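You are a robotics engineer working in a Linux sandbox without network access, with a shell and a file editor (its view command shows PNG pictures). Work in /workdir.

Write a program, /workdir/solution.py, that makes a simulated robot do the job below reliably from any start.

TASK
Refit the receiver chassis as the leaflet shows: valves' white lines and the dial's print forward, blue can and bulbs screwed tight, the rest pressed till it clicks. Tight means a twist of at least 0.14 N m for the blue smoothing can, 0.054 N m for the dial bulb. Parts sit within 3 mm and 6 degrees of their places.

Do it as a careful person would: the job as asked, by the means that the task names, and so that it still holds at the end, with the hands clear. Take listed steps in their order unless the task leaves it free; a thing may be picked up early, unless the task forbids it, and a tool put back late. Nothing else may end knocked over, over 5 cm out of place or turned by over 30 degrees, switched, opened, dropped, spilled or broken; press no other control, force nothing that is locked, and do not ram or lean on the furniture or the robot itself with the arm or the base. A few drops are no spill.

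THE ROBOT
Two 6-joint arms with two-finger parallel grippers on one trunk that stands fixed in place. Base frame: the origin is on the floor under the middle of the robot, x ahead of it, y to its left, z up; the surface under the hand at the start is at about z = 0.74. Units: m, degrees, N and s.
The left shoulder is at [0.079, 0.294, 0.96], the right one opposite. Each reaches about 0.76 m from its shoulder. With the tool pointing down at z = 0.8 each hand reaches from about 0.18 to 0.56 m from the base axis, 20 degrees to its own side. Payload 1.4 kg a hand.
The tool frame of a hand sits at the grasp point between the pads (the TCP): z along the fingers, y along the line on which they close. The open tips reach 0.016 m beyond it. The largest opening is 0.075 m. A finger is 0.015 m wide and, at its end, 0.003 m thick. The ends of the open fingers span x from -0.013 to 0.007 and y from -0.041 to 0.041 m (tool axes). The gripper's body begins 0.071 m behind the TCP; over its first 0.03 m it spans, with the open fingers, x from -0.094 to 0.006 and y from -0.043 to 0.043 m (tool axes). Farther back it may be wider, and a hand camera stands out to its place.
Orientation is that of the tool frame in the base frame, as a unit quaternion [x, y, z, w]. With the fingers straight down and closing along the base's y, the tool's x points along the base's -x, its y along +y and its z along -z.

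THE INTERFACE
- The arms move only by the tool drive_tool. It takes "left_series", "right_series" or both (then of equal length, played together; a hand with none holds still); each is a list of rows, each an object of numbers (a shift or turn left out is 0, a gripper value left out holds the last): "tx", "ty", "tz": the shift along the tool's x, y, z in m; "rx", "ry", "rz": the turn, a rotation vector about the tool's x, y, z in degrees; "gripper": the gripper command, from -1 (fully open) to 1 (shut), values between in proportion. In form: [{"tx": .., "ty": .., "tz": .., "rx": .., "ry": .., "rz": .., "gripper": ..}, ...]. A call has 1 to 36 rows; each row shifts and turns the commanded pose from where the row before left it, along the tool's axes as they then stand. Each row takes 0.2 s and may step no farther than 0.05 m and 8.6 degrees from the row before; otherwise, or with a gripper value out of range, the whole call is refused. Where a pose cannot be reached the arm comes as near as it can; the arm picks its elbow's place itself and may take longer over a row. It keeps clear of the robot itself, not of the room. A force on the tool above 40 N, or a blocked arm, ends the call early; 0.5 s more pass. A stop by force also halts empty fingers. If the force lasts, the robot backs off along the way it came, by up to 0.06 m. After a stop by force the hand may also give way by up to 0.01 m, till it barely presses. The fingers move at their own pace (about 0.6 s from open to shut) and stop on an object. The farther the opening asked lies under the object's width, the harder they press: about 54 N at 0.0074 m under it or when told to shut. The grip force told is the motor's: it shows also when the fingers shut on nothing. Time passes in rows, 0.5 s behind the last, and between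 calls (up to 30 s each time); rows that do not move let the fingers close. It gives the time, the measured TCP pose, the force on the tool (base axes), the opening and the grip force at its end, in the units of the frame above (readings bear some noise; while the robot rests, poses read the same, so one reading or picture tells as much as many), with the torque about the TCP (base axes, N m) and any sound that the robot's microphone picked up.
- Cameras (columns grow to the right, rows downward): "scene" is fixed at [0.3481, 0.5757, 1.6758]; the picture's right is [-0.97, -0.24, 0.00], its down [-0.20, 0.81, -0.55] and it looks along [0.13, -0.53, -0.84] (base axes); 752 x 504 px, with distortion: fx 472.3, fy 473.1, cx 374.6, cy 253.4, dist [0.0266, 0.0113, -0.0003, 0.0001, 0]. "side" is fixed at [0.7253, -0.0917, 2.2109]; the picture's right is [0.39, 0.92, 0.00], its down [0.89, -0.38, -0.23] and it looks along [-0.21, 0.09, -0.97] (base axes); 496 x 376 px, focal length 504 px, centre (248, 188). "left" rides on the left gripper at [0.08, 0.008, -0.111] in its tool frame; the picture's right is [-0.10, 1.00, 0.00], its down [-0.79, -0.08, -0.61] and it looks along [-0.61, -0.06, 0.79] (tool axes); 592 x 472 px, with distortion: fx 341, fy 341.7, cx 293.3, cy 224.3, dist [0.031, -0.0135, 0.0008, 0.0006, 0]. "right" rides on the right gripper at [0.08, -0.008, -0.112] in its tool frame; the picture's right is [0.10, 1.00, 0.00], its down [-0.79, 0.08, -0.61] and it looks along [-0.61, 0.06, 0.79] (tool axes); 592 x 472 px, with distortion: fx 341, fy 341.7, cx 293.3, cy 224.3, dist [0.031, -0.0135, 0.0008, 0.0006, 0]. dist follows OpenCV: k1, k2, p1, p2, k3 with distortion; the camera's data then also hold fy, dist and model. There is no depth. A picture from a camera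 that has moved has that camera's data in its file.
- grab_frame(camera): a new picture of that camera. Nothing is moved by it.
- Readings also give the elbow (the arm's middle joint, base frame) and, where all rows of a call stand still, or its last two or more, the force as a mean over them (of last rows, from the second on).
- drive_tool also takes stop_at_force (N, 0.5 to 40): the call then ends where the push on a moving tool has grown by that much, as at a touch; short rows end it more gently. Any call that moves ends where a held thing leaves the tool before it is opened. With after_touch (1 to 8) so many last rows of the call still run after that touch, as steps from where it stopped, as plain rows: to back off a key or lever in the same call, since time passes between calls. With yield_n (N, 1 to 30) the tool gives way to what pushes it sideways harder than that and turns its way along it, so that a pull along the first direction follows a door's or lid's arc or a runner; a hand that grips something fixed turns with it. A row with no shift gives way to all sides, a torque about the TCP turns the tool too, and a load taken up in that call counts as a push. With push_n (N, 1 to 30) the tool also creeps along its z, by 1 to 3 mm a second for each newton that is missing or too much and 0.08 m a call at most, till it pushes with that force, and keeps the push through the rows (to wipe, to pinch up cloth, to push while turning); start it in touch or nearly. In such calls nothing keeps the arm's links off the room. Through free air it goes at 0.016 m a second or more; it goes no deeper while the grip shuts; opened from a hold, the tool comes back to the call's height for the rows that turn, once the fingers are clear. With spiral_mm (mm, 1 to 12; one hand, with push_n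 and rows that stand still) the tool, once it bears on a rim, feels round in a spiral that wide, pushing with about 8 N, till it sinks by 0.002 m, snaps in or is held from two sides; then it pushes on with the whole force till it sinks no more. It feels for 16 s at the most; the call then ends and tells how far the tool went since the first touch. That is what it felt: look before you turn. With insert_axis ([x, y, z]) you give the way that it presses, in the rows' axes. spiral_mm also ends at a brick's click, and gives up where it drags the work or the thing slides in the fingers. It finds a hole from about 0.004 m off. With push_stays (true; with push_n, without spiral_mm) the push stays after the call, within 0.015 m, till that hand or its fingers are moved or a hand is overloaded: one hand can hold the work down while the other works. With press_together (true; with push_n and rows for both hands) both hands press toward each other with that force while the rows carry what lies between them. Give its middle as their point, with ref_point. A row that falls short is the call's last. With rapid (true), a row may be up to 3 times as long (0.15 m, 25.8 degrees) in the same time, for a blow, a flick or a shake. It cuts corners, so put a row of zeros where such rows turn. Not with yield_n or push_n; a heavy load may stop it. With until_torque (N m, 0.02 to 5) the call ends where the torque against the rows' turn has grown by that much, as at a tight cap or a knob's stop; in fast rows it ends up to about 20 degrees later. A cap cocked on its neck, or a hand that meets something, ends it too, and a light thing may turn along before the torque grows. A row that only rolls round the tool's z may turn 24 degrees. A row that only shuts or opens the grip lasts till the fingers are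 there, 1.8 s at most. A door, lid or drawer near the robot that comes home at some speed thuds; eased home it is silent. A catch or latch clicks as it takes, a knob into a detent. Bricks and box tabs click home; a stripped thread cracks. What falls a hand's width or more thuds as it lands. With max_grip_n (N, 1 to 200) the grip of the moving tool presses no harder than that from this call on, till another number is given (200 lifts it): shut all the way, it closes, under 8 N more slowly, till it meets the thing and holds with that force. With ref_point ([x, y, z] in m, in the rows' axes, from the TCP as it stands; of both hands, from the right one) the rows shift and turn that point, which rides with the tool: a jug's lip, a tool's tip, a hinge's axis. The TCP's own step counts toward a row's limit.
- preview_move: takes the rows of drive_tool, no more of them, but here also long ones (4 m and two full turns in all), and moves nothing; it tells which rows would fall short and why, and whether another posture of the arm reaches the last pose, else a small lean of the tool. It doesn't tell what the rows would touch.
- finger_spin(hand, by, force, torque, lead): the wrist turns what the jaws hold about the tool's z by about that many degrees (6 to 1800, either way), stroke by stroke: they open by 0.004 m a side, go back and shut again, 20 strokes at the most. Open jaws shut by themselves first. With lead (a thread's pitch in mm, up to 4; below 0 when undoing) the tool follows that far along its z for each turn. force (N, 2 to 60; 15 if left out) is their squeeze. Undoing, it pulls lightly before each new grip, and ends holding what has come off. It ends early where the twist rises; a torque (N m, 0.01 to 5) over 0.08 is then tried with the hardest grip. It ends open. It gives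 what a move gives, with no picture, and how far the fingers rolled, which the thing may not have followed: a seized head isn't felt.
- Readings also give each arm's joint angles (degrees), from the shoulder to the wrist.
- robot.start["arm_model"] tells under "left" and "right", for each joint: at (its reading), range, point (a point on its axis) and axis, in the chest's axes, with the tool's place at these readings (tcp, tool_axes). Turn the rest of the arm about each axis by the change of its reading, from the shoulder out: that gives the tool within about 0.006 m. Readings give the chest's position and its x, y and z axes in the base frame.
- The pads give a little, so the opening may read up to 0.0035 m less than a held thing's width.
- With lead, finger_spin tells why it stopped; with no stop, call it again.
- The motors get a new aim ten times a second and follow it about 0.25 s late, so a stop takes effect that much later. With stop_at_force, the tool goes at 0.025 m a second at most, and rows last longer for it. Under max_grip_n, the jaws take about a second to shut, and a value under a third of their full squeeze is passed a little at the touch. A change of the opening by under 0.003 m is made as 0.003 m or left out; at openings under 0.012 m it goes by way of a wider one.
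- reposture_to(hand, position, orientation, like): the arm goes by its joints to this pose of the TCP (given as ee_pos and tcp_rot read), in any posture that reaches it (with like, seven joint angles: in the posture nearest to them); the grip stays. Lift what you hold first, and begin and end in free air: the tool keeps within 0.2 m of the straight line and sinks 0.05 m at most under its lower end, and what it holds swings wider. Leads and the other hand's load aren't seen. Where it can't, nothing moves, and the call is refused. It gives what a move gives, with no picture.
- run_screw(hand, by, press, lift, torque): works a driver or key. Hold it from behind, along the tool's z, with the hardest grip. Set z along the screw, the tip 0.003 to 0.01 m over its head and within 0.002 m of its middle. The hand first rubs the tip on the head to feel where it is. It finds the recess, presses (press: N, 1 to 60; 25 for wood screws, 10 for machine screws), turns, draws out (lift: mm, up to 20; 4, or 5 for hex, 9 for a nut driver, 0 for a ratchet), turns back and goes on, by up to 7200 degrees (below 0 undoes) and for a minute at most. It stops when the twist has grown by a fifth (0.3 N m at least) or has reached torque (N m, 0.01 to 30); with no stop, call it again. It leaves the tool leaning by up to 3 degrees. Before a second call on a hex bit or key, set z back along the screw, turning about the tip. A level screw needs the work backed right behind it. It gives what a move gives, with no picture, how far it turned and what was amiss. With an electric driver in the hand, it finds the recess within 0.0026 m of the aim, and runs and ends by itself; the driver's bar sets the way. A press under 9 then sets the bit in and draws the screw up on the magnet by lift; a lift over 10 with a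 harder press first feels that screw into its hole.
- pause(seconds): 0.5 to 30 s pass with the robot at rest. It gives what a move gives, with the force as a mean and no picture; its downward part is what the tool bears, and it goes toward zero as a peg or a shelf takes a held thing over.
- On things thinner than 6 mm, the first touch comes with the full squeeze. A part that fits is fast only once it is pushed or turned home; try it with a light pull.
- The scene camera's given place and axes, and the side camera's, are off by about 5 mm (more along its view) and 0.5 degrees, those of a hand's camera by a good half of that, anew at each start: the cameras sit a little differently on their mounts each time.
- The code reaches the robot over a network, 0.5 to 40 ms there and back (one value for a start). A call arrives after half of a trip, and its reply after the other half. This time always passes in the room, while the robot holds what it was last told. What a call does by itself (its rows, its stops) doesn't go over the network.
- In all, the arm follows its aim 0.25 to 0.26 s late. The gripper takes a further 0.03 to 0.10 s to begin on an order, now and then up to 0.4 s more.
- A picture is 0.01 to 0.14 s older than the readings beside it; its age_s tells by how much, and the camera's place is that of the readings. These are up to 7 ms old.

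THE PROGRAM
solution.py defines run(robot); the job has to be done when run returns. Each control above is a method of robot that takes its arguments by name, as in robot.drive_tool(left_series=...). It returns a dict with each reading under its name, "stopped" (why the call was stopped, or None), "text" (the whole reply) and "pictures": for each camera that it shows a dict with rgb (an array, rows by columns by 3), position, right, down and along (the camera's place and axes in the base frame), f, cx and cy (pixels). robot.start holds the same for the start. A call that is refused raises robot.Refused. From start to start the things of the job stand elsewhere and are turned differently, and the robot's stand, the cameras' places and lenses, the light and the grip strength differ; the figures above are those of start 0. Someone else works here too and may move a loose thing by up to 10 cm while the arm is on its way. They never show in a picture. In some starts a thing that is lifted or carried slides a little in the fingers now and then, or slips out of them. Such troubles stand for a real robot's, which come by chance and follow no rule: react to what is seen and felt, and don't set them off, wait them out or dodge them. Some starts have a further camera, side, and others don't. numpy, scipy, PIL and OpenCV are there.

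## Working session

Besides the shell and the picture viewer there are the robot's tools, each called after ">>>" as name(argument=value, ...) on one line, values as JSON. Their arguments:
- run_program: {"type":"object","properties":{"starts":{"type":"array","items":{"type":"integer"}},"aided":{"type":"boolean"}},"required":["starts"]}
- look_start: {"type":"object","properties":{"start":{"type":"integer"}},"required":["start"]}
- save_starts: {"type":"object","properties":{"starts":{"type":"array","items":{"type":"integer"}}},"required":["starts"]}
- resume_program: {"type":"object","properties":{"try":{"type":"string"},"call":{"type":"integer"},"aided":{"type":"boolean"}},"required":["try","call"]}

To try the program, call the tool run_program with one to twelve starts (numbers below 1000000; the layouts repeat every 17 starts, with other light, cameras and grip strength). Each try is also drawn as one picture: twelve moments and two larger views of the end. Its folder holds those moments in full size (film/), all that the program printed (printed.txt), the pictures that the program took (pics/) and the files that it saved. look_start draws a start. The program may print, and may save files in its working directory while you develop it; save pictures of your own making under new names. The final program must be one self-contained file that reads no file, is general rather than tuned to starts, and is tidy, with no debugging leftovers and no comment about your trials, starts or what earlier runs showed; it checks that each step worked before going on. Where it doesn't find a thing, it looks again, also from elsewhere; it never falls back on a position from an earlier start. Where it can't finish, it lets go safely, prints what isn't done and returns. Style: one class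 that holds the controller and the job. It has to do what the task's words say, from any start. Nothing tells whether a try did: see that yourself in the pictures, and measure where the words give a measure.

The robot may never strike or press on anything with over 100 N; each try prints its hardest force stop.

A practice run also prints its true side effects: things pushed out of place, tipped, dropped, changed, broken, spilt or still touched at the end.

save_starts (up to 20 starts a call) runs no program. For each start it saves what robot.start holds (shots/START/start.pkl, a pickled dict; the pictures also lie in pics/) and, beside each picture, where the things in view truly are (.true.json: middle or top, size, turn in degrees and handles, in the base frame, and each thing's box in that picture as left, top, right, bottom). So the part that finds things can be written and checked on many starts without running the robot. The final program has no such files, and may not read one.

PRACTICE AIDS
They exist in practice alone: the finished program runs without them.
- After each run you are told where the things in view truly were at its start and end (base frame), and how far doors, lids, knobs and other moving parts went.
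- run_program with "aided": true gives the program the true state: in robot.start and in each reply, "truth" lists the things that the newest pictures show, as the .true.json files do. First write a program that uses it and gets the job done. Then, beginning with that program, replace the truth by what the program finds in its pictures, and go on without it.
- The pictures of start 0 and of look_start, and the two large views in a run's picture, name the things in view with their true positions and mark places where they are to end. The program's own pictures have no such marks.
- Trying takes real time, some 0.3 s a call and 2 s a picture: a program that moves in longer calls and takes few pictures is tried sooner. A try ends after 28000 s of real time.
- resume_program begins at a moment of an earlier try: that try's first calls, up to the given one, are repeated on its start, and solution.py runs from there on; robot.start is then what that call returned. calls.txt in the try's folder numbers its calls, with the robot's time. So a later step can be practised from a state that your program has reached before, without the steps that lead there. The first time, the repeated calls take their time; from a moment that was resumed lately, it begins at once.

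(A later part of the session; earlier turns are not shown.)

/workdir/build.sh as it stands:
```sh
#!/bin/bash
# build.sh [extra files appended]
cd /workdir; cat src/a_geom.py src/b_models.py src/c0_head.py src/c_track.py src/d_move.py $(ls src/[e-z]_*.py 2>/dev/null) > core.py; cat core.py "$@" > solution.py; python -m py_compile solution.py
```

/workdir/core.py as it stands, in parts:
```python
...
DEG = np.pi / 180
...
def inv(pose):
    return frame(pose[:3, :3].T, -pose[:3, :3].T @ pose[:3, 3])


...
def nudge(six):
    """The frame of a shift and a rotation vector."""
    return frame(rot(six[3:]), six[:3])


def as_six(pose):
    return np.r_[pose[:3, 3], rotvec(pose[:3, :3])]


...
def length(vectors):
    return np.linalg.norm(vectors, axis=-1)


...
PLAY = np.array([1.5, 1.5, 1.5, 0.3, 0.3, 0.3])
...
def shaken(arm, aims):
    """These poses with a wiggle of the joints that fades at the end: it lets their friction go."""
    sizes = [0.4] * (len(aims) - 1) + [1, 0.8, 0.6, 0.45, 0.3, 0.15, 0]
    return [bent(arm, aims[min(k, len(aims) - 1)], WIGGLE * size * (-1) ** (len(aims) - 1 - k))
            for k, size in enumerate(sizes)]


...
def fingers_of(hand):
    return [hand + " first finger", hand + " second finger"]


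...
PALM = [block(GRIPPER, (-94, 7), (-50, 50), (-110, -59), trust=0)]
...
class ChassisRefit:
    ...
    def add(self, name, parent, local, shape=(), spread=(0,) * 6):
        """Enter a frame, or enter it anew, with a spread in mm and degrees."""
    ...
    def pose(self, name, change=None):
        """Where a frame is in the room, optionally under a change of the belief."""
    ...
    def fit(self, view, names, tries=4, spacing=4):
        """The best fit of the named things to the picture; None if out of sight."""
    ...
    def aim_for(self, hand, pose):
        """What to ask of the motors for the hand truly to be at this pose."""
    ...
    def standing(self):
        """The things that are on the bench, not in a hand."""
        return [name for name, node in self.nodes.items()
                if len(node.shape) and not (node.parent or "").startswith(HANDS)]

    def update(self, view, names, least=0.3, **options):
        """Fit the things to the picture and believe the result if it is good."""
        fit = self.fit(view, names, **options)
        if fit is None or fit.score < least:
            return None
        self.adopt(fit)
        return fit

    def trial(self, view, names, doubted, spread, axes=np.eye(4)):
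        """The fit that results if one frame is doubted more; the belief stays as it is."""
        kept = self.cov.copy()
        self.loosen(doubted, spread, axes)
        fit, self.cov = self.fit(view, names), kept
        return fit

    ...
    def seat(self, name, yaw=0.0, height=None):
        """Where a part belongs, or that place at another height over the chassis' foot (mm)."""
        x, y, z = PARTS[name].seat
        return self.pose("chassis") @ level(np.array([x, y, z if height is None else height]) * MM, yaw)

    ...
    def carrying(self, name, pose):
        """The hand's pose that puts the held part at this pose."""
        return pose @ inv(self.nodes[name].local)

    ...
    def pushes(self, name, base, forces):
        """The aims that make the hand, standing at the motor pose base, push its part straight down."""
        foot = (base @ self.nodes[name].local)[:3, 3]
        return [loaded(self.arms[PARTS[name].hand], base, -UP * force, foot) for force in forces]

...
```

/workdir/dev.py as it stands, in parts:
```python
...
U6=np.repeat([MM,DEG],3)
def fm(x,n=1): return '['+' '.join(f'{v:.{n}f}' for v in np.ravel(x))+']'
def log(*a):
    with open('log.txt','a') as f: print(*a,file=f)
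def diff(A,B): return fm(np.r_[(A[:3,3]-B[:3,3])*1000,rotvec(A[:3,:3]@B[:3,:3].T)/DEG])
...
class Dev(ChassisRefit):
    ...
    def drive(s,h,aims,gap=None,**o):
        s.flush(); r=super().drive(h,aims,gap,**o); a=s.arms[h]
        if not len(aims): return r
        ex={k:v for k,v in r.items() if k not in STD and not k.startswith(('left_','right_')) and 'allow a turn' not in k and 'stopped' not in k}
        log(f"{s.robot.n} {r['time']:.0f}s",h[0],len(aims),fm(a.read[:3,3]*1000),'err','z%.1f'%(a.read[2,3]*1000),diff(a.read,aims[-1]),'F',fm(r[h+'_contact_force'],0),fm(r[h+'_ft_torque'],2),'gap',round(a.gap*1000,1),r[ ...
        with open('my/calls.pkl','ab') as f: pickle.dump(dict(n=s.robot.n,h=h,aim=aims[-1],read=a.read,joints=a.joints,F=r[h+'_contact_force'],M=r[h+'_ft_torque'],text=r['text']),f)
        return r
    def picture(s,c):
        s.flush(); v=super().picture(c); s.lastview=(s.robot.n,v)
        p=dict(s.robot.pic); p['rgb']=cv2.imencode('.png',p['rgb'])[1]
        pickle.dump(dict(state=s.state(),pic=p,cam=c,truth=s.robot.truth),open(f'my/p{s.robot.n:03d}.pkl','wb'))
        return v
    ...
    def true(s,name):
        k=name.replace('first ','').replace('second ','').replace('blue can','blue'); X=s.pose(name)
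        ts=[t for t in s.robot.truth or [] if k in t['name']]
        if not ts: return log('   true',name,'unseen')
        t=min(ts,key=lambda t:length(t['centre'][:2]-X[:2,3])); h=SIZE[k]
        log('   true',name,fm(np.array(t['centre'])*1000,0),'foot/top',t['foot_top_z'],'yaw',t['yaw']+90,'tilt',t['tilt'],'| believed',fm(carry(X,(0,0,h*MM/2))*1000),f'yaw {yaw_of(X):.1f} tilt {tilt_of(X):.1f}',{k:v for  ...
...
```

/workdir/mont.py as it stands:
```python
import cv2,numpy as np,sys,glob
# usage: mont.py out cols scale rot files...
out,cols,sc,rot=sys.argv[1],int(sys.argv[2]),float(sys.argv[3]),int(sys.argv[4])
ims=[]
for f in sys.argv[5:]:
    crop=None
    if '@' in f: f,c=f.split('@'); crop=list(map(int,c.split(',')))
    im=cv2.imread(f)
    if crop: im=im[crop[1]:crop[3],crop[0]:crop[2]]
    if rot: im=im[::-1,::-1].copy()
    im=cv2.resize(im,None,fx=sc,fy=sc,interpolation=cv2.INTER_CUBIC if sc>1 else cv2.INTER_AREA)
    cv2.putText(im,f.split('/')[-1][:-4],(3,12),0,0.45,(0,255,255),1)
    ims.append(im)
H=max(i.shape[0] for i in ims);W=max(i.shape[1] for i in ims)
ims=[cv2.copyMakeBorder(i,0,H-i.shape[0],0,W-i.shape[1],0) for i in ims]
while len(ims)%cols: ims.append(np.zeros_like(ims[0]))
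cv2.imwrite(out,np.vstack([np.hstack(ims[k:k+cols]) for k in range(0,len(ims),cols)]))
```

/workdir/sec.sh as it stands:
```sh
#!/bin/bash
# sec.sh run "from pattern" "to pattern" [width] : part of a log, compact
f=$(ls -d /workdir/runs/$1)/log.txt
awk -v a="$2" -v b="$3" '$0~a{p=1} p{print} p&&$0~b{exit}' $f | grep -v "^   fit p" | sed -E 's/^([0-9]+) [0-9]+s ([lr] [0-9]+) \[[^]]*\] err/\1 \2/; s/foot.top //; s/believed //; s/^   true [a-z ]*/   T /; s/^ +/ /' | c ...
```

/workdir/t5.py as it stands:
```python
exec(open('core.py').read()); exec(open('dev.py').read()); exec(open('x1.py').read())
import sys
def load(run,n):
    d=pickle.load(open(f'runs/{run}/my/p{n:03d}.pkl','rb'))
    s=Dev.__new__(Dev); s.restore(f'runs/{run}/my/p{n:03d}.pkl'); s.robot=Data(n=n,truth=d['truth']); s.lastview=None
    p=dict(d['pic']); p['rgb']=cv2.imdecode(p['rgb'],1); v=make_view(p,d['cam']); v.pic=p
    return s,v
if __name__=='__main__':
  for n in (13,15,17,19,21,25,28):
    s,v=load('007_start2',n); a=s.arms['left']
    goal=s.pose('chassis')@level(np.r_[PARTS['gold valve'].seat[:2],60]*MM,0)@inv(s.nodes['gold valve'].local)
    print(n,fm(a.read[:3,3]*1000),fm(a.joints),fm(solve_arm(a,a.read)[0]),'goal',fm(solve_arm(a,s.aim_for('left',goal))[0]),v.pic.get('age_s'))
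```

>>> resume_program(try="018_start2", call=65, aided=true)

```text
start 2: the program ran to its end; ended at 245 s after 47 calls; force stops 0; side effects: none; picture: runs/019_start2/film.png
truly, at the start (base frame, m): receiver chassis middle [0.528, -0.003, 0.784], turned -87.0 degrees; black dial glass middle [0.461, -0.401, 0.774], turned -154.0 degrees; red valve middle [0.543, 0.222, 0.787], turned -64.0 degrees; gold valve middle [0.479, 0.221, 0.787], turned -124.0 degrees; grey valve middle [0.541, 0.288, 0.783], turned -79.0 degrees; glass valve middle [0.605, 0.289, 0.792], turned -104.0 degrees; black valve middle [0.607, 0.223, 0.789], turned -49.0 degrees; cream tuning drum middle [0.477, 0.287, 0.758], turned -89.0 degrees; copper coil can middle [0.562, -0.226, 0.779], turned -91.0 degrees; silver valve screen middle [0.453, 0.362, 0.771], turned -93.0 degrees; copper coil can middle [0.561, -0.292, 0.779], turned -91.0 degrees; silver valve screen middle [0.703, 0.371, 0.771], turned -78.0 degrees; blue smoothing can middle [0.497, -0.291, 0.781], turned -91.0 degrees; green voltage plug middle [0.498, -0.225, 0.758], turned -91.0 degrees; dial bulb middle [0.434, -0.223, 0.761], turned -91.0 degrees; dial bulb middle [0.433, -0.289, 0.761], turned -91.0 degrees
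truly, at the end (base frame, m): receiver chassis middle [0.528, -0.003, 0.784], turned -87.0 degrees; black dial glass middle [0.461, -0.401, 0.774], turned -154.0 degrees; red valve middle [0.59, 0.128, 0.823], turned -88.0 degrees; gold valve middle [0.596, -0.002, 0.823], turned -87.0 degrees; grey valve middle [0.541, 0.288, 0.783], turned -79.0 degrees; glass valve middle [0.605, 0.289, 0.792], turned -104.0 degrees; black valve middle [0.606, 0.223, 0.789], turned -49.0 degrees; cream tuning drum middle [0.477, 0.287, 0.758], turned -89.0 degrees; copper coil can middle [0.562, -0.226, 0.779], turned -91.0 degrees; silver valve screen middle [0.59, 0.128, 0.813], turned -119.0 degrees; copper coil can middle [0.561, -0.292, 0.779], turned -91.0 degrees; silver valve screen middle [0.596, -0.002, 0.813], turned -113.0 degrees; blue smoothing can middle [0.497, -0.291, 0.781], turned -91.0 degrees; green voltage plug middle [0.498, -0.225, 0.758], turned -91.0 degrees; dial bulb middle [0.434, -0.223, 0.761], turned -91.0 degrees; dial bulb middle [0.433, -0.289, 0.761], turned -91.0 degrees
```

```bash
cd /workdir; grep -E "^(PLAN|LEFT|TROUBLE)|snap" runs/019*/log.txt | cut -c1-200; ./sec.sh 019_start2 "=== press first screen" "=== pick" | head -8; grep -B3 "=== press" runs/019*/log.txt | cut -c1-150
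```

```text
PLAN first screen lean 45 turn -30.0 yaw -37.5 sweep 0.0 ease 1.00
85 191s l 18 [594.2 -1.4 830.1] err z830.1 [2.6 -2.1 5.0 -0.7 -1.0 -0.1] F [8 -6 0] [0.55 0.41 0.10] gap 38.8 54.7  {'heard': 'snap'}
LEFT first screen snap
PLAN second screen lean 30 turn -22.5 yaw -30.0 sweep 0.0 ease 1.00
108 241s l 15 [588.4 127.3 829.7] err z829.7 [0.3 -2.8 1.3 -0.2 -0.3 -0.2] F [-1 1 -1] [-0.06 -0.26 0.05] gap 38.5 54.7  {'heard': 'snap'}
LEFT second screen snap
=== press first screen (call 82)
83 l 11 z831.1 [2.2 -3.1 6.0 -0.4 -0.7 -0.3] F [-1 0 1] [-0.07 -0.01 0.01] gap 38.8 54.9  
84 l 15 z830.8 [1.9 -3.6 5.7 -0.5 -0.7 -0.3] F [-2 -0 1] [-0.03 -0.03 -0.01] gap 38.8 54.1  
85 l 18 z830.1 [2.6 -2.1 5.0 -0.7 -1.0 -0.1] F [8 -6 0] [0.55 0.41 0.10] gap 38.8 54.7  {'heard': 'snap'}
 p86l off [0.3 -0.2] h 42.0 tilt 0.1 ch 0.75 held 0.56 
 T [596 -2 813] [0.782, 0.844] yaw -23.0 tilt 0 | [598.5 -1.5 813.0] yaw -34.4 tilt 0.1 
87 l 1 z828.0 [0.2 -1.7 2.9 -0.3 -0.6 -0.1] F [1 1 0] [0.00 0.00 -0.01] gap 53.9 0.1  
88 l 9 z859.0 [-1.4 -1.4 -0.1 0.0 0.1 0.0] F [-1 -0 -1] [0.01 -0.02 -0.01] gap 53.9 0.1  
   fit p82 first screen 0.50 n=156 
      p82l off [-0.5 0.3] h 43.7 tilt 0.2 ch 0.75 held 0.49 
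   true first screen [595 -2 815] foot/top [0.784, 0.846] yaw -23.0 tilt 0 | believed [597.8 -1.0 814.7] yaw -34.5 tilt 0.2 
=== press first screen (call 82)
--
   fit p106 second screen 0.54 n=160 
      p106l off [-0.5 -0.0] h 43.8 tilt 0.3 ch 0.69 held 0.55 
   true second screen [589 128 815] foot/top [0.784, 0.846] yaw -29.0 tilt 0 | believed [590.8 128.6 814.8] yaw -26.9 tilt 0.3 
=== press second screen (call 106)
```

```bash
cd /workdir; python - <<'E'
import json,glob
for i in range(17):
    T=json.load(open(f'shots/{i}/pics/000_scene.true.json'))['things']
    print(i,[(t['name'].split()[-1],t['centre'][:2],t['yaw']+90) if 'screen' in t['name'] else (t['name'].split()[-1],t['centre'][1]) for t in T if any(k in t['name'] for k in('screen','coil','bulb'))])
E
python mont.py v/m1.png 3 0.7 0 runs/018_start8/my/o{062,066,070,114,116,122}.jpg
```

```text
0 [('can', -0.223), ('screen', [0.423, 0.385], 32.0), ('can', -0.289), ('screen', [0.669, 0.343], 16.0), ('bulb', -0.231), ('bulb', -0.297)]
1 [('can', -0.232), ('screen', [0.448, 0.388], 1.0), ('can', -0.298), ('screen', [0.665, 0.339], -6.0), ('bulb', -0.224), ('bulb', -0.29)]
2 [('can', -0.226), ('screen', [0.453, 0.362], -3.0), ('can', -0.292), ('screen', [0.703, 0.371], 12.0), ('bulb', -0.223), ('bulb', -0.289)]
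3 [('can', -0.236), ('screen', [0.518, 0.414], -8.0), ('can', -0.302), ('screen', [0.626, 0.411], -18.0), ('bulb', -0.236), ('bulb', -0.302)]
4 [('can', -0.228), ('screen', [0.495, 0.378], -27.0), ('can', -0.293), ('screen', [0.698, 0.261], 35.0), ('bulb', -0.202), ('bulb', -0.267)]
5 [('can', -0.232), ('screen', [0.487, 0.378], -15.0), ('can', -0.297), ('screen', [0.616, 0.411], -28.0), ('bulb', -0.221), ('bulb', -0.287)]
6 [('can', -0.239), ('screen', [0.474, 0.403], 32.0), ('can', -0.304), ('screen', [0.555, 0.359], 9.0), ('bulb', -0.228), ('bulb', -0.294)]
7 [('can', -0.23), ('screen', [0.457, 0.371], -13.0), ('can', -0.296), ('screen', [0.533, 0.358], 13.0), ('bulb', -0.229), ('bulb', -0.295)]
8 [('can', -0.223), ('screen', [0.52, 0.382], 2.0), ('can', -0.289), ('screen', [0.696, 0.362], -10.0), ('bulb', -0.224), ('bulb', -0.29)]
9 [('can', -0.221), ('screen', [0.429, 0.38], 21.0), ('can', -0.287), ('screen', [0.689, 0.247], 3.0), ('bulb', -0.227), ('bulb', -0.293)]
10 [('can', -0.217), ('screen', [0.435, 0.403], 1.0), ('can', -0.283), ('screen', [0.563, 0.394], -1.0), ('bulb', -0.22), ('bulb', -0.286)]
11 [('can', -0.219), ('screen', [0.406, 0.387], 13.0), ('can', -0.284), ('screen', [0.685, 0.282], 10.0), ('bulb', -0.238), ('bulb', -0.303)]
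12 [('can', -0.225), ('screen', [0.492, 0.402], 11.0), ('can', -0.29), ('screen', [0.648, 0.257], -30.0), ('bulb', -0.227), ('bulb', -0.293)]
13 [('can', -0.225), ('screen', [0.478, 0.399], -24.0), ('can', -0.291), ('screen', [0.682, 0.31], 10.0), ('bulb', -0.238), ('bulb', -0.304)]
14 [('can', -0.237), ('screen', [0.422, 0.293], 19.0), ('can', -0.303), ('screen', [0.709, 0.397], 15.0), ('bulb', -0.234), ('bulb', -0.3)]
15 [('can', -0.235), ('screen', [0.507, 0.394], 23.0), ('can', -0.301), ('screen', [0.636, 0.285], 31.0), ('bulb', -0.23), ('bulb', -0.296)]
16 [('can', -0.221), ('screen', [0.425, 0.381], -15.0), ('can', -0.287), ('screen', [0.626, 0.404], 31.0), ('bulb', -0.225), ('bulb', -0.291)]
```

View /workdir/v/m1.png

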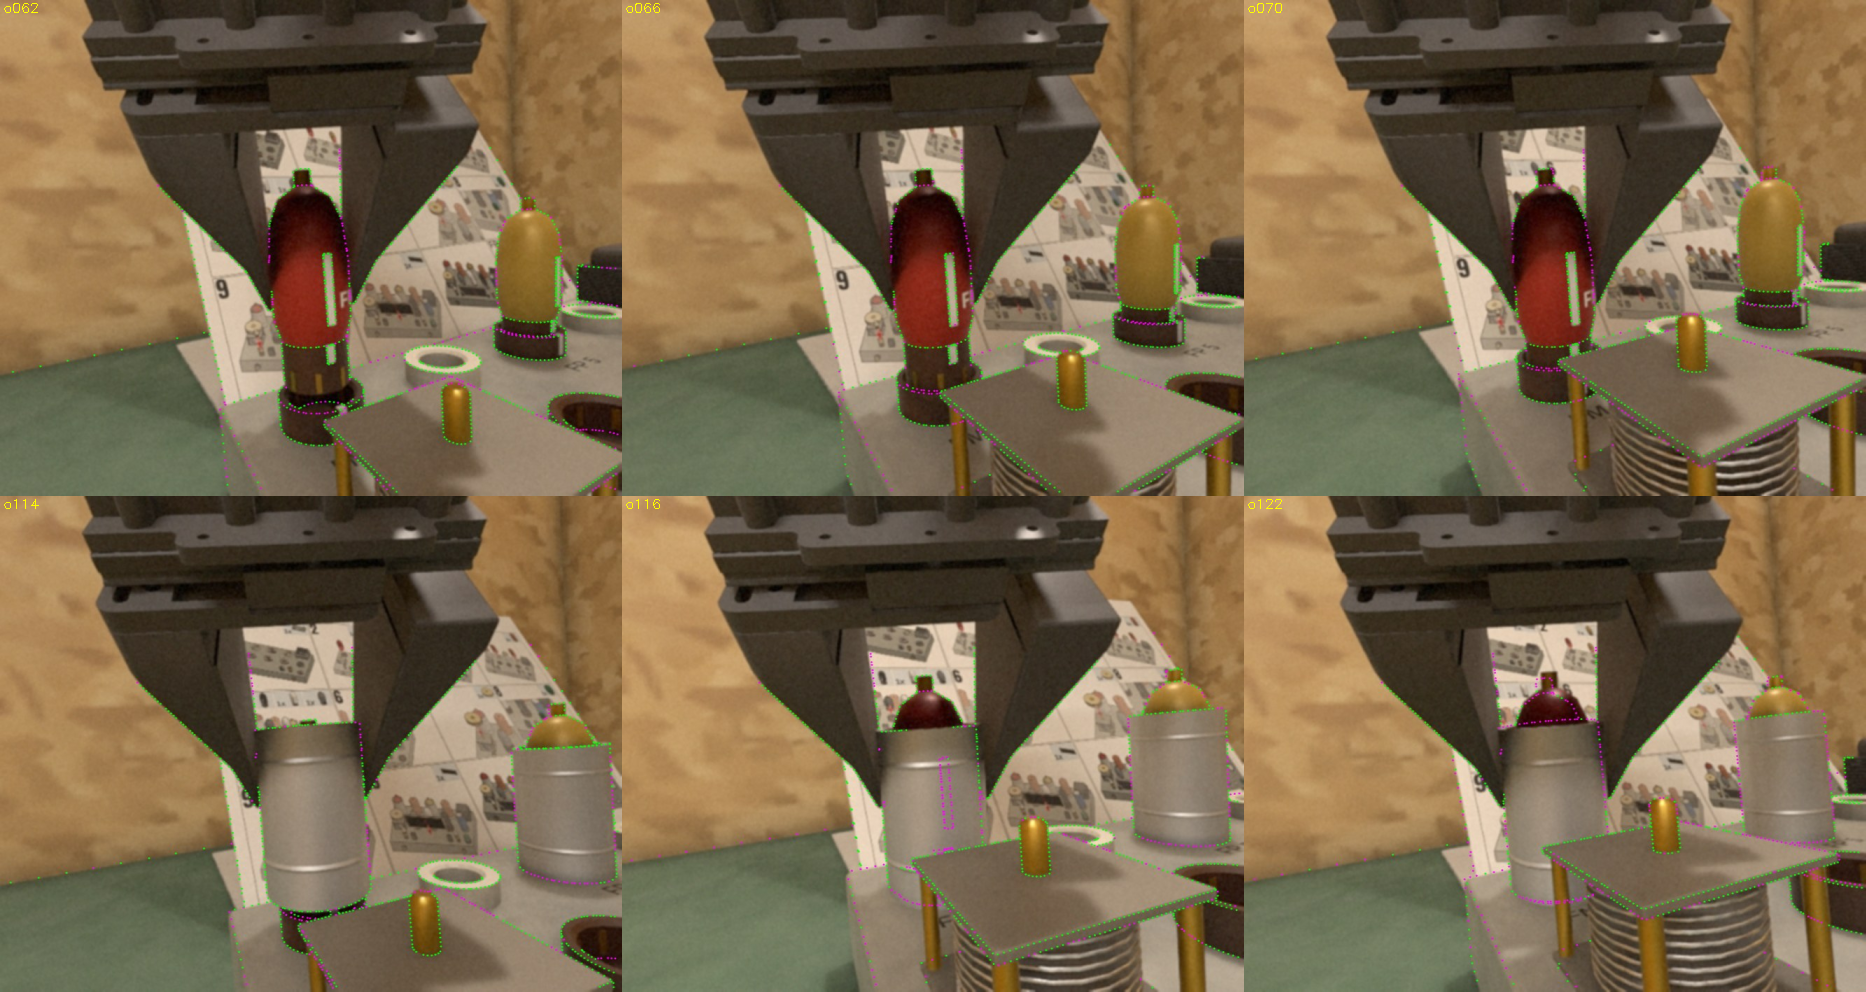

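```bash
cd /workdir && cat > x2.py <<'E'
def run(robot):
    s=Dev(robot,'018_start8',66); n='red valve'; h='left'; a=s.arms[h]
    base=s.aim_for(h,s.carrying(n,s.seat(n,0,50))); f0=3
    for f in (3,-1,0,1,2,3,5,8,12,15,8,3,0):
        s.drive(h,shaken(a,s.pushes(n,base,np.linspace(f0,f,4)))); f0=f
        v=s.picture(h); s.update(v,fingers_of(h),.45); s.add(h+' hand',h+' flange',np.eye(4),PALM,PLAY)
        ft=s.trial(v,s.standing(),h+' hand',(1,1,3,2,2,.5),s.nodes[n].local)
        H=s.pose(h+' hand',ft.change); H0=s.pose(h+' hand'); L=s.nodes[n].local
        log('LOAD',f,'%.2f'%ft.score,'foot moved vs model',diff(H@L,H0@L),'read-base',diff(a.read,base)); s.true(n)
E
./build.sh dev.py x1.py x2.py
```

```text
(no output)
```

>>> resume_program(try="018_start8", call=66, aided=true)

```text
start 8: the program ran to its end; ended at 186 s after 26 calls; force stops 0; side effects: rc mixer is still touched; picture: runs/020_start8/film.png
truly, at the start (base frame, m): receiver chassis middle [0.616, 0.008, 0.784], turned -92.0 degrees; black dial glass middle [0.476, -0.393, 0.774], turned -162.0 degrees; red valve middle [0.56, 0.233, 0.787], turned -62.0 degrees; gold valve middle [0.496, 0.23, 0.787], turned -122.0 degrees; grey valve middle [0.556, 0.299, 0.783], turned -77.0 degrees; glass valve middle [0.62, 0.303, 0.792], turned -102.0 degrees; black valve middle [0.624, 0.237, 0.789], turned -47.0 degrees; cream tuning drum middle [0.492, 0.296, 0.758], turned -87.0 degrees; copper coil can middle [0.587, -0.223, 0.779], turned -90.0 degrees; silver valve screen middle [0.52, 0.382, 0.771], turned -88.0 degrees; copper coil can middle [0.587, -0.289, 0.779], turned -90.0 degrees; silver valve screen middle [0.696, 0.362, 0.771], turned -100.0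 degrees; blue smoothing can middle [0.523, -0.29, 0.781], turned -90.0 degrees; green voltage plug middle [0.523, -0.224, 0.758], turned -90.0 degrees; dial bulb middle [0.459, -0.224, 0.761], turned -90.0 degrees; dial bulb middle [0.459, -0.29, 0.761], turned -90.0 degrees
truly, at the end (base frame, m): receiver chassis middle [0.616, 0.008, 0.784], turned -92.0 degrees; black dial glass middle [0.476, -0.393, 0.774], turned -162.0 degrees; red valve middle [0.687, 0.135, 0.828], turned -92.0 degrees; gold valve middle [0.683, 0.004, 0.823], turned -92.0 degrees; grey valve middle [0.556, 0.299, 0.783], turned -77.0 degrees; glass valve middle [0.62, 0.303, 0.792], turned -102.0 degrees; black valve middle [0.623, 0.237, 0.789], turned -47.0 degrees; cream tuning drum middle [0.492, 0.296, 0.758], turned -87.0 degrees; copper coil can middle [0.587, -0.223, 0.779], turned -90.0 degrees; silver valve screen middle [0.52, 0.382, 0.771], turned -88.0 degrees; copper coil can middle [0.587, -0.289, 0.779], turned -90.0 degrees; silver valve screen middle [0.696, 0.362, 0.771], turned -100.0 degrees; blue smoothing can middle [0.523, -0.29, 0.781], turned -90.0 degrees; green voltage plug middle [0.523, -0.224, 0.758], turned -90.0 degrees; dial bulb middle [0.459, -0.224, 0.761], turned -90.0 degrees; dial bulb middle [0.459, -0.29, 0.761], turned -90.0 degrees
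```

```bash
cd /workdir && grep -A1 LOAD runs/020*/log.txt | grep -v "^--" | sed 's/| believed.*//; s/true red valve//' | paste - - | cut -c1-200; python - <<'E'
exec(open('t5.py').read().split("if __name__")[0])
for r,n in (('018_start8',460),('018_start2',440)):
  import glob
  f=sorted(glob.glob(f'runs/{r}/my/p*.pkl'))[-1]; s,v=load(r,int(f[-7:-4]))
  for h,a in s.arms.items(): print(r,h,fm(a.errors[:10]/DEG,2),fm(a.errors[10:]/U6),fm(as_six(s.nodes[h+' flange'].local)/U6))
E
```

```text
LOAD 3 0.63 foot moved vs model [1.1 0.3 2.2 0.1 -0.4 0.1] read-base [-2.1 -0.7 -3.7 0.3 0.4 0.0]	    [686 135 832] foot/top [0.79, 0.873] yaw -2.0 tilt 2 
LOAD -1 0.65 foot moved vs model [0.1 -0.2 0.4 0.2 -0.2 0.0] read-base [2.5 -1.6 7.6 -0.2 -1.1 -0.1]	    [690 133 841] foot/top [0.799, 0.883] yaw -2.0 tilt 4 
LOAD 0 0.64 foot moved vs model [0.7 0.7 0.6 0.1 -0.2 0.1] read-base [-1.1 -1.4 -1.0 0.1 0.0 -0.0]	    [687 134 833] foot/top [0.791, 0.874] yaw -2.0 tilt 1 
LOAD 1 0.63 foot moved vs model [0.6 0.1 1.1 0.1 -0.3 0.1] read-base [-1.1 -0.8 -2.3 0.2 0.1 0.2]	    [687 134 832] foot/top [0.791, 0.873] yaw -2.0 tilt 1 
LOAD 2 0.63 foot moved vs model [0.8 -0.1 1.6 0.1 -0.3 0.0] read-base [-0.9 -0.6 -2.9 0.3 0.6 0.1]	    [687 134 832] foot/top [0.791, 0.873] yaw -2.0 tilt 1 
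LOAD 3 0.64 foot moved vs model [0.9 0.5 1.8 0.1 -0.4 0.1] read-base [-1.2 -1.1 -3.4 0.1 0.2 0.1]	    [687 134 832] foot/top [0.79, 0.873] yaw -2.0 tilt 1 
LOAD 5 0.64 foot moved vs model [1.4 0.3 2.7 0.0 -0.5 0.1] read-base [-1.5 -1.1 -5.1 0.3 0.4 0.2]	    [687 134 831] foot/top [0.789, 0.872] yaw -2.0 tilt 1 
LOAD 8 0.63 foot moved vs model [2.2 0.1 4.3 -0.1 -0.7 0.1] read-base [-2.3 -1.0 -8.9 0.6 0.6 0.0]	    [687 134 829] foot/top [0.787, 0.87] yaw -2.0 tilt 1 
LOAD 12 0.62 foot moved vs model [3.7 -0.8 6.7 -0.2 -1.2 0.1] read-base [-3.6 -0.1 -12.2 0.7 1.0 0.3]	    [687 134 828] foot/top [0.786, 0.869] yaw -2.0 tilt 1 
LOAD 15 0.62 foot moved vs model [4.2 -1.4 8.2 -0.2 -1.4 0.0] read-base [-3.6 0.6 -14.3 0.7 1.7 0.2]	    [687 134 827] foot/top [0.786, 0.869] yaw -2.0 tilt 1 
LOAD 8 0.61 foot moved vs model [1.9 -0.7 4.1 0.0 -0.7 0.0] read-base [-2.2 0.1 -10.1 0.4 0.5 0.2]	    [687 134 827] foot/top [0.786, 0.869] yaw -2.0 tilt 1 
LOAD 3 0.62 foot moved vs model [1.0 -0.0 1.8 0.1 -0.4 0.1] read-base [-1.2 -0.5 -7.3 0.2 0.5 0.0]	    [687 134 828] foot/top [0.786, 0.869] yaw -2.0 tilt 1 
LOAD 0 0.63 foot moved vs model [0.2 -0.1 -0.0 0.1 -0.2 0.1] read-base [-0.5 -0.3 -4.8 0.1 0.3 0.0]	    [687 135 828] foot/top [0.787, 0.87] yaw -2.0 tilt 1 
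018_start8 left [0.02 0.38 -0.15 1.95 0.00 -1.15 0.04 0.04 0.37 1.08] [0.4 -1.2 -1.6 0.1 -0.9 -0.0] [0.5 -0.1 -0.2 -0.0 -0.1 0.0]
018_start8 right [-0.14 0.24 -0.04 2.41 -0.75 -2.63 0.04 0.06 0.33 1.07] [2.7 0.0 -0.1 -0.1 -0.7 -0.1] [1.5 -0.1 -1.0 -0.1 -0.2 -0.0]
018_start2 left [-0.36 0.31 -0.12 -0.70 -1.50 2.45 0.03 0.04 0.37 1.07] [-2.8 0.6 0.3 0.1 -0.8 0.4] [0.8 0.1 -0.1 0.1 -0.1 -0.0]
018_start2 right [0.11 0.27 0.19 -0.10 0.11 1.09 0.04 0.07 0.22 1.03] [3.6 -1.5 0.5 -0.1 -1.0 0.1] [1.9 -0.4 -1.6 -0.2 -0.2 0.0]
```

```bash
cd /workdir && cat > t11.py <<'E'
from t5 import *
import glob
run=sys.argv[1]; lo,hi=int(sys.argv[2]),int(sys.argv[3]); ims=[]; L0=None
for f in sorted(glob.glob(f'runs/{run}/my/p*.pkl')):
    n=int(f[-7:-4])
    if not lo<=n<=hi: continue
    s,v=load(run,n); h=v.camera.split()[0]; nm=s.arms[h].holds
    if not nm: continue
    os.chdir('/tmp'); L0=s.nodes[nm].local if L0 is None else L0; s.nodes[nm].local=L0
    ft=s.trial(v,[nm],nm,(4,1,4,3,7,3),inv(L0)); f0=s.fit(v,[nm]); os.chdir('/workdir')
    k=nm.split()[-1]; T=[t for t in s.robot.truth if k in t['name']]; t=min(T,key=lambda t:length(t['centre'][:2]-s.pose(nm)[:2,3]))
    print(n,'%.2f %.2f'%(f0.score,ft.score),fm(as_six(L0@nudge(ft.change[s.nodes[nm].slot])@inv(L0))/U6),'true tilt',t['tilt'],t['foot_top_z'])
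    ims.append(cv2.resize((255*(v.pic['rgb'][80:350,215:330][::-1,::-1,::-1]/255)**.6).astype(np.uint8),None,fx=1.3,fy=2))
cv2.imwrite('v/m1.png',np.hstack(ims[:13]))
E
python t11.py 020_start8 0 999
```

```text
68 0.65 0.67 [0.1 0.0 0.1 0.3 -1.0 -0.0] true tilt 2 [0.79, 0.873]
70 0.65 0.67 [0.1 0.1 0.1 0.2 -1.1 -0.1] true tilt 4 [0.799, 0.883]
72 0.65 0.67 [-0.1 0.1 0.0 0.4 0.4 0.1] true tilt 1 [0.791, 0.874]
74 0.65 0.67 [-0.0 0.1 -0.0 0.5 0.2 0.1] true tilt 1 [0.791, 0.873]
76 0.65 0.66 [-0.0 0.1 0.0 0.4 0.1 0.0] true tilt 1 [0.791, 0.873]
78 0.64 0.66 [-0.0 0.1 0.0 0.5 0.2 0.1] true tilt 1 [0.79, 0.873]
80 0.65 0.67 [-0.1 0.1 0.0 0.5 0.2 0.1] true tilt 1 [0.789, 0.872]
82 0.64 0.66 [0.1 0.1 -0.1 0.4 0.3 0.1] true tilt 1 [0.787, 0.87]
84 0.60 0.62 [0.1 0.1 -0.2 0.4 0.1 -0.1] true tilt 1 [0.786, 0.869]
86 0.56 0.60 [0.2 0.1 -0.2 0.6 0.1 0.0] true tilt 1 [0.786, 0.869]
88 0.62 0.65 [0.0 0.1 -0.1 0.5 0.0 -0.0] true tilt 1 [0.786, 0.869]
90 0.64 0.67 [-0.0 0.1 0.0 0.6 -0.2 0.0] true tilt 1 [0.786, 0.869]
92 0.64 0.67 [-0.0 0.1 0.0 0.6 -0.1 0.0] true tilt 1 [0.787, 0.87]
```

View /workdir/v/m1.png

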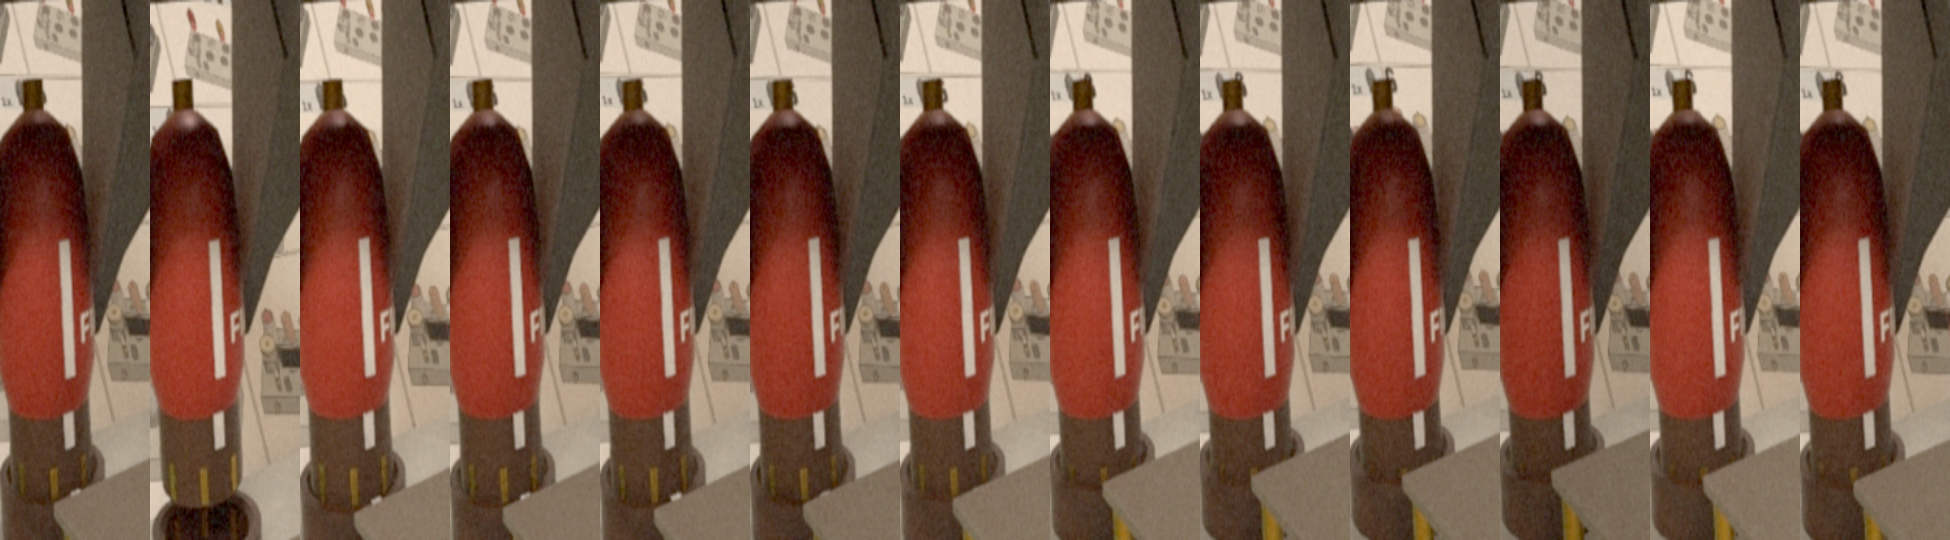

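```bash
cd /workdir && cat > st.py <<'E'
# st.py runs... : per part: looks while entering (believed off; belief error against truth), rest height, presses
import re,sys,glob,numpy as np
num=lambda s:np.array([float(x) for x in re.findall(r'-?\d+\.?\d*',s)])
for run in sys.argv[1:]:
  for d in sorted(glob.glob(f'/workdir/runs/{run}*')):
    print(d.split('/')[-1]); txt=open(d+'/log.txt').read()
    for sec in txt.split('=== pick ')[1:]:
        name=sec.split(' (call')[0]
        if '=== enter' not in sec or 'LEFT' not in sec: continue
        ent=re.split('=== (?:press|screw)',sec.split('=== enter')[-1])[0]
        rows=re.findall(r'off (\[.*?\]) h (\S+).*\n +true .*? (\[.*?\]) foot/top (\[.*?\]) .*believed (\[.*?\])',ent)
        fin=re.findall(r'LEFT.*\nSEAT.*\n +true .*? (\[.*?\]) foot/top .* tilt (\d+) \| believed (\[.*?\])',sec)
        if not fin or not rows: continue
        o=num(fin[0][2])-num(fin[0][0]); e=np.array([num(r[4])-num(r[2])-o for r in rows])
        pr=len(re.findall(r'^\d+ \d+s ',re.split('=== (?:press|screw)',sec)[-1].split('LEFT')[0],re.M))-2
        print(f'  {name:15s} err {np.round(e.mean(0),1)} rest {num(rows[-1][3])[0]*1000-740:.0f}/{rows[-1][1]} n{pr} tilt{fin[0][1]} |',' '.join('%.1f,%.1f,%.0f'%(*num(r[0]),float(r[1])) for r in rows))
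E
python st.py 018; ./sec.sh 018_start2 "=== screw second bulb" "=== pick" 120 | grep -v " T \[" | grep -E "gap 1[34]|in hand" | cut -c1-120; ./sec.sh 018_start8 "=== screw blue" "=== pick" 120 | grep -E "gap 3[01]" | tail -12
```

```text
018_start2
  gold valve      err [ 1.1 -0.1 -0.2] rest 50/51.2 n3 tilt0 | -1.8,2.4,66 -2.0,0.7,54 -0.5,0.1,58 0.5,-0.3,51
  red valve       err [ 0.6 -0.6 -0.6] rest 51/51.0 n3 tilt1 | -1.2,-1.0,68 0.0,0.3,60 0.7,-0.5,51
  first screen    err [-0.2  0.2  0.2] rest 42/42.0 n5 tilt0 | 0.2,1.1,139 -0.9,-0.3,118 -0.0,1.4,57 -0.8,0.5,42
  second screen   err [-0.2 -0.2  0.3] rest 46/45.9 n5 tilt0 | -0.4,2.0,140 -0.1,-0.1,118 -0.5,1.6,56 -0.8,0.1,46
  first coil can  err [-0.3 -0.3 -0. ] rest 44/43.9 n2 tilt0 | -2.1,-0.9,66 -0.3,-1.4,55 -0.1,-1.7,54 2.2,-0.5,57 -0.6,-0.2,56 -2.5,-0.7,44
  second coil can err [ 0.1 -0.3 -0. ] rest 44/44.4 n3 tilt0 | -2.8,-2.5,64 -0.2,0.5,56 -1.4,-0.7,44
  black valve     err [ 0.6 -0.8  0.3] rest 50/51.0 n3 tilt1 | -1.4,3.2,65 -1.1,1.7,57 -1.4,0.6,56 -0.0,1.6,59 -0.3,1.2,60 1.0,-1.0,51
  glass valve     err [ 0.2 -0.2 -0. ] rest 50/50.8 n2 tilt1 | -3.5,1.9,68 0.2,-0.3,59 0.6,0.1,51
  grey valve      err [ 1.3 -0.  -0.5] rest 50/50.5 n3 tilt0 | -2.9,1.7,66 -1.3,-0.2,59 0.7,-0.2,61 1.0,-0.3,50
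  blue can        err [ 0.6 -0.  -0.5] rest 48/47.3 n47 tilt0 | 0.5,-2.3,68 -0.2,-1.5,54 -0.4,-0.9,58 -1.0,-1.2,56 -0.1,-0.9,57 0.4,-0.3,47
  tuning drum     err [ 0.2  0.3 -0.7] rest 72/72.1 n2 tilt0 | 4.2,6.3,97 4.2,6.3,97 1.4,2.5,85 1.2,3.4,87 1.3,3.1,86 2.7,2.3,88 1.3,0.8,88 -0.4,-0.3,72
  voltage plug    err [ 0.1 -0.   1. ] rest 44/44.2 n2 tilt0 | -0.9,0.1,67 1.8,1.2,56 0.1,0.5,54 -0.5,-0.2,44
  second bulb     err [-1.3  0.8 -0.2] rest 60/58.5 n26 tilt0 | -1.6,1.8,82 0.8,-0.4,71 0.1,-0.3,69 -1.7,1.4,58
  dial glass      err [-0.1 -0.1 -0.2] rest 52/51.8 n5 tilt0 | 4.5,-1.5,87 4.9,-1.7,86 -0.9,-1.3,66 -0.7,-0.2,70 -0.3,-1.4,52
018_start8
  gold valve      err [-0.3  0.1  0.2] rest 51/51.5 n3 tilt1 | -1.6,3.2,66 -0.4,1.4,55 -1.4,0.4,55 0.1,1.1,53 -0.1,-0.0,52
  red valve       err [-0.1 -0.4 -0. ] rest 50/51.4 n3 tilt2 | -0.1,0.8,69 -1.1,0.9,54 0.4,1.0,58 -0.4,0.2,53 -0.5,0.3,51
  first screen    err [ 0.2 -0.5  0.3] rest 42/43.3 n5 tilt0 | 0.7,2.9,135 -1.6,-1.3,118 0.4,1.6,58 1.3,-0.1,43
  first coil can  err [-2.4 -1.6  0.1] rest 44/43.4 n3 tilt0 | -3.9,-1.8,61 0.2,-1.4,57 0.6,-0.7,58 -0.4,-1.7,54 -2.0,0.0,51 0.5,1.5,63 -1.8,-0.7,43
  black valve     err [ 0.2 -0.6  0. ] rest 50/51.0 n3 tilt1 | -2.8,1.2,62 -1.0,2.8,57 -0.2,1.3,60 -0.5,0.1,60 0.8,-0.8,51
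  glass valve     err [ 1.4  0.  -0.4] rest 50/51.1 n3 tilt0 | 0.1,2.5,72 -2.9,2.1,56 -0.6,-1.1,55 -0.6,0.8,55 0.8,-0.3,51
  grey valve      err [ 1.3 -0.5 -0.6] rest 50/51.0 n3 tilt0 | -0.7,0.9,65 -1.9,1.8,54 0.4,-0.3,61 1.0,-0.2,51
  blue can        err [-0.3 -1.  -0.2] rest 48/48.2 n80 tilt0 | -4.4,-4.9,62 -3.0,-1.7,64 0.9,-3.5,60 1.3,-1.6,59 -1.5,0.3,58 2.4,-0.9,57 -1.6,0.2,55 -1.1,-2.5,48
  tuning drum     err [ 0.6  0.3 -0.4] rest 72/72.2 n2 tilt0 | -2.5,2.3,93 2.9,-0.6,92 -0.2,0.9,88 0.1,-0.1,85 -0.0,-0.2,72
  voltage plug    err [ 0.9 -0.4  1.9] rest 44/46.2 n2 tilt0 | -1.0,-7.9,68 -0.2,-1.8,52 1.1,-0.2,57 -0.1,-1.7,54 0.2,-1.9,53 1.9,-0.4,58 0.6,-0.7,46
  dial glass      err [-0.5 -0.3  0.1] rest 51/52.1 n5 tilt0 | 1.1,-4.7,80 1.2,-5.4,82 -0.8,-0.4,69 -2.5,-2.5,69 0.2,-1.3,67 -0.3,-2.0,68 1.9,-2.1,70 -0.6,-0.9,52
400 r 1 z830.8 [2.8 4.4 4.9 0.9 -0.4 0.6] F [2 1 1] [0.09 0.07 0.03] gap 14.0 21.9  
401 r 27 z830.4 [3.2 1.2 6.2 0.2 -0.8 0.8] F [4 2 1] [0.02 -0.09 0.01] gap 14.0 21.9  
 p404r second bulb 0.49 in hand [-4.0 0.5 10.7]
405 r 1 z830.3 [-1.6 1.8 1.4 0.0 0.3 0.1] F [0 0 1] [0.08 -0.05 0.00] gap 14.0 21.3  
406 r 27 z829.6 [1.7 1.5 6.9 -0.1 -0.2 0.6] F [-3 -2 1] [0.05 0.05 0.04] gap 14.0 21.1  
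 p409r second bulb 0.51 in hand [-3.6 0.8 11.3]
410 r 1 z829.7 [-1.7 2.3 1.0 0.1 0.3 0.2] F [0 -0 1] [-0.02 0.03 0.01] gap 14.0 21.0  
411 r 27 z828.6 [1.5 0.8 6.9 -0.1 -0.7 0.8] F [1 -0 2] [-0.02 0.09 0.03] gap 14.0 20.8  
 p414r second bulb 0.55 in hand [-4.1 -1.7 8.8]
416 r 1 z829.4 [-3.2 1.7 0.0 0.5 0.6 0.3] F [-1 0 0] [0.00 0.00 0.02] gap 14.0 20.2  
417 r 6 z829.0 [0.8 3.5 5.2 0.8 -0.5 1.0] F [-3 -2 0] [-0.03 0.03 0.02] gap 14.0 20.2  
418 r 6 z828.8 [2.1 3.2 4.7 0.7 -1.0 0.8] F [-6 -2 1] [0.00 0.00 0.06] gap 14.0 20.4  
419 r 6 z828.8 [3.1 3.0 4.5 0.7 -1.3 0.8] F [1 0 0] [-0.02 0.11 0.04] gap 14.0 20.3  
420 r 6 z828.8 [3.5 2.5 4.4 0.9 -1.2 0.8] F [3 1 1] [-0.04 0.01 0.03] gap 14.0 20.2  
421 r 3 z828.6 [3.5 1.8 4.3 0.7 -1.0 0.5] F [-2 -2 1] [0.02 0.00 0.04] gap 14.0 20.6  
 p424r second bulb 0.55 in hand [-3.5 -1.8 10.7]
425 r 1 z830.3 [-2.1 1.9 2.2 0.6 0.3 0.3] F [1 1 1] [-0.04 0.05 -0.01] gap 14.0 20.9  
426 r 6 z829.9 [0.8 2.7 6.4 0.8 -0.6 0.9] F [-5 -3 1] [0.00 0.07 0.02] gap 14.0 21.0  
427 r 6 z830.3 [1.5 4.3 6.5 0.7 -0.6 0.9] F [6 3 0] [-0.01 0.07 0.06] gap 14.0 21.5  
428 r 6 z829.9 [2.5 3.3 5.9 0.9 -1.1 0.9] F [0 0 1] [0.06 0.09 0.06] gap 14.0 21.3  
429 r 6 z829.8 [2.1 2.6 5.7 0.8 -1.0 1.7] F [1 -0 2] [0.08 0.00 0.15] gap 13.6 19.9  
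 p432r second bulb 0.29 in hand [-7.7 0.6 43.5]
343 r 6 z852.0 [3.6 0.5 12.9 1.1 -1.4 0.1] F [-3 -2 1] [0.13 -0.02 0.11] gap 30.9 20.3  
344 r 2 z851.8 [3.3 0.3 12.6 1.1 -1.5 0.3] F [-4 -2 0] [0.09 -0.06 0.04] gap 30.9 20.9  
349 r 1 z845.0 [1.0 -2.9 3.1 -0.1 -0.2 -0.4] F [-3 0 -0] [-0.02 -0.14 0.00] gap 30.9 19.9  
350 r 6 z846.4 [5.4 0.3 14.9 1.0 -2.1 0.3] F [7 2 2] [-0.11 0.09 0.09] gap 30.9 19.7  
351 r 6 z845.9 [3.9 0.3 14.0 1.0 -1.8 0.9] F [-8 -3 2] [0.03 -0.13 0.09] gap 30.9 19.5  
352 r 2 z845.9 [3.7 -0.7 13.9 0.9 -1.7 0.4] F [0 0 3] [-0.08 0.10 0.04] gap 30.9 19.5  
357 r 1 z840.3 [0.5 -5.3 -2.2 -0.2 0.1 -0.2] F [-2 -1 -0] [0.03 -0.17 -0.02] gap 31.2 20.4  
358 r 6 z840.8 [7.2 0.0 14.5 0.8 -2.1 0.5] F [-1 0 3] [-0.03 0.02 0.09] gap 31.2 20.3  
359 r 6 z840.6 [5.6 -2.1 13.9 0.8 -1.6 0.3] F [-8 -3 2] [0.03 -0.24 0.02] gap 31.2 20.7  
360 r 2 z840.7 [4.5 -1.9 13.9 0.9 -1.5 0.5] F [-4 -2 3] [-0.06 0.00 0.10] gap 31.2 20.6  
365 r 1 z853.0 [-1.7 -4.2 3.2 0.2 0.3 -0.2] F [-2 0 0] [0.05 -0.10 0.00] gap 31.2 20.2  
366 r 6 z854.2 [4.1 -1.8 11.8 0.6 -1.4 1.3] F [3 1 4] [-0.02 -0.06 0.22] gap 30.9 20.1  
```

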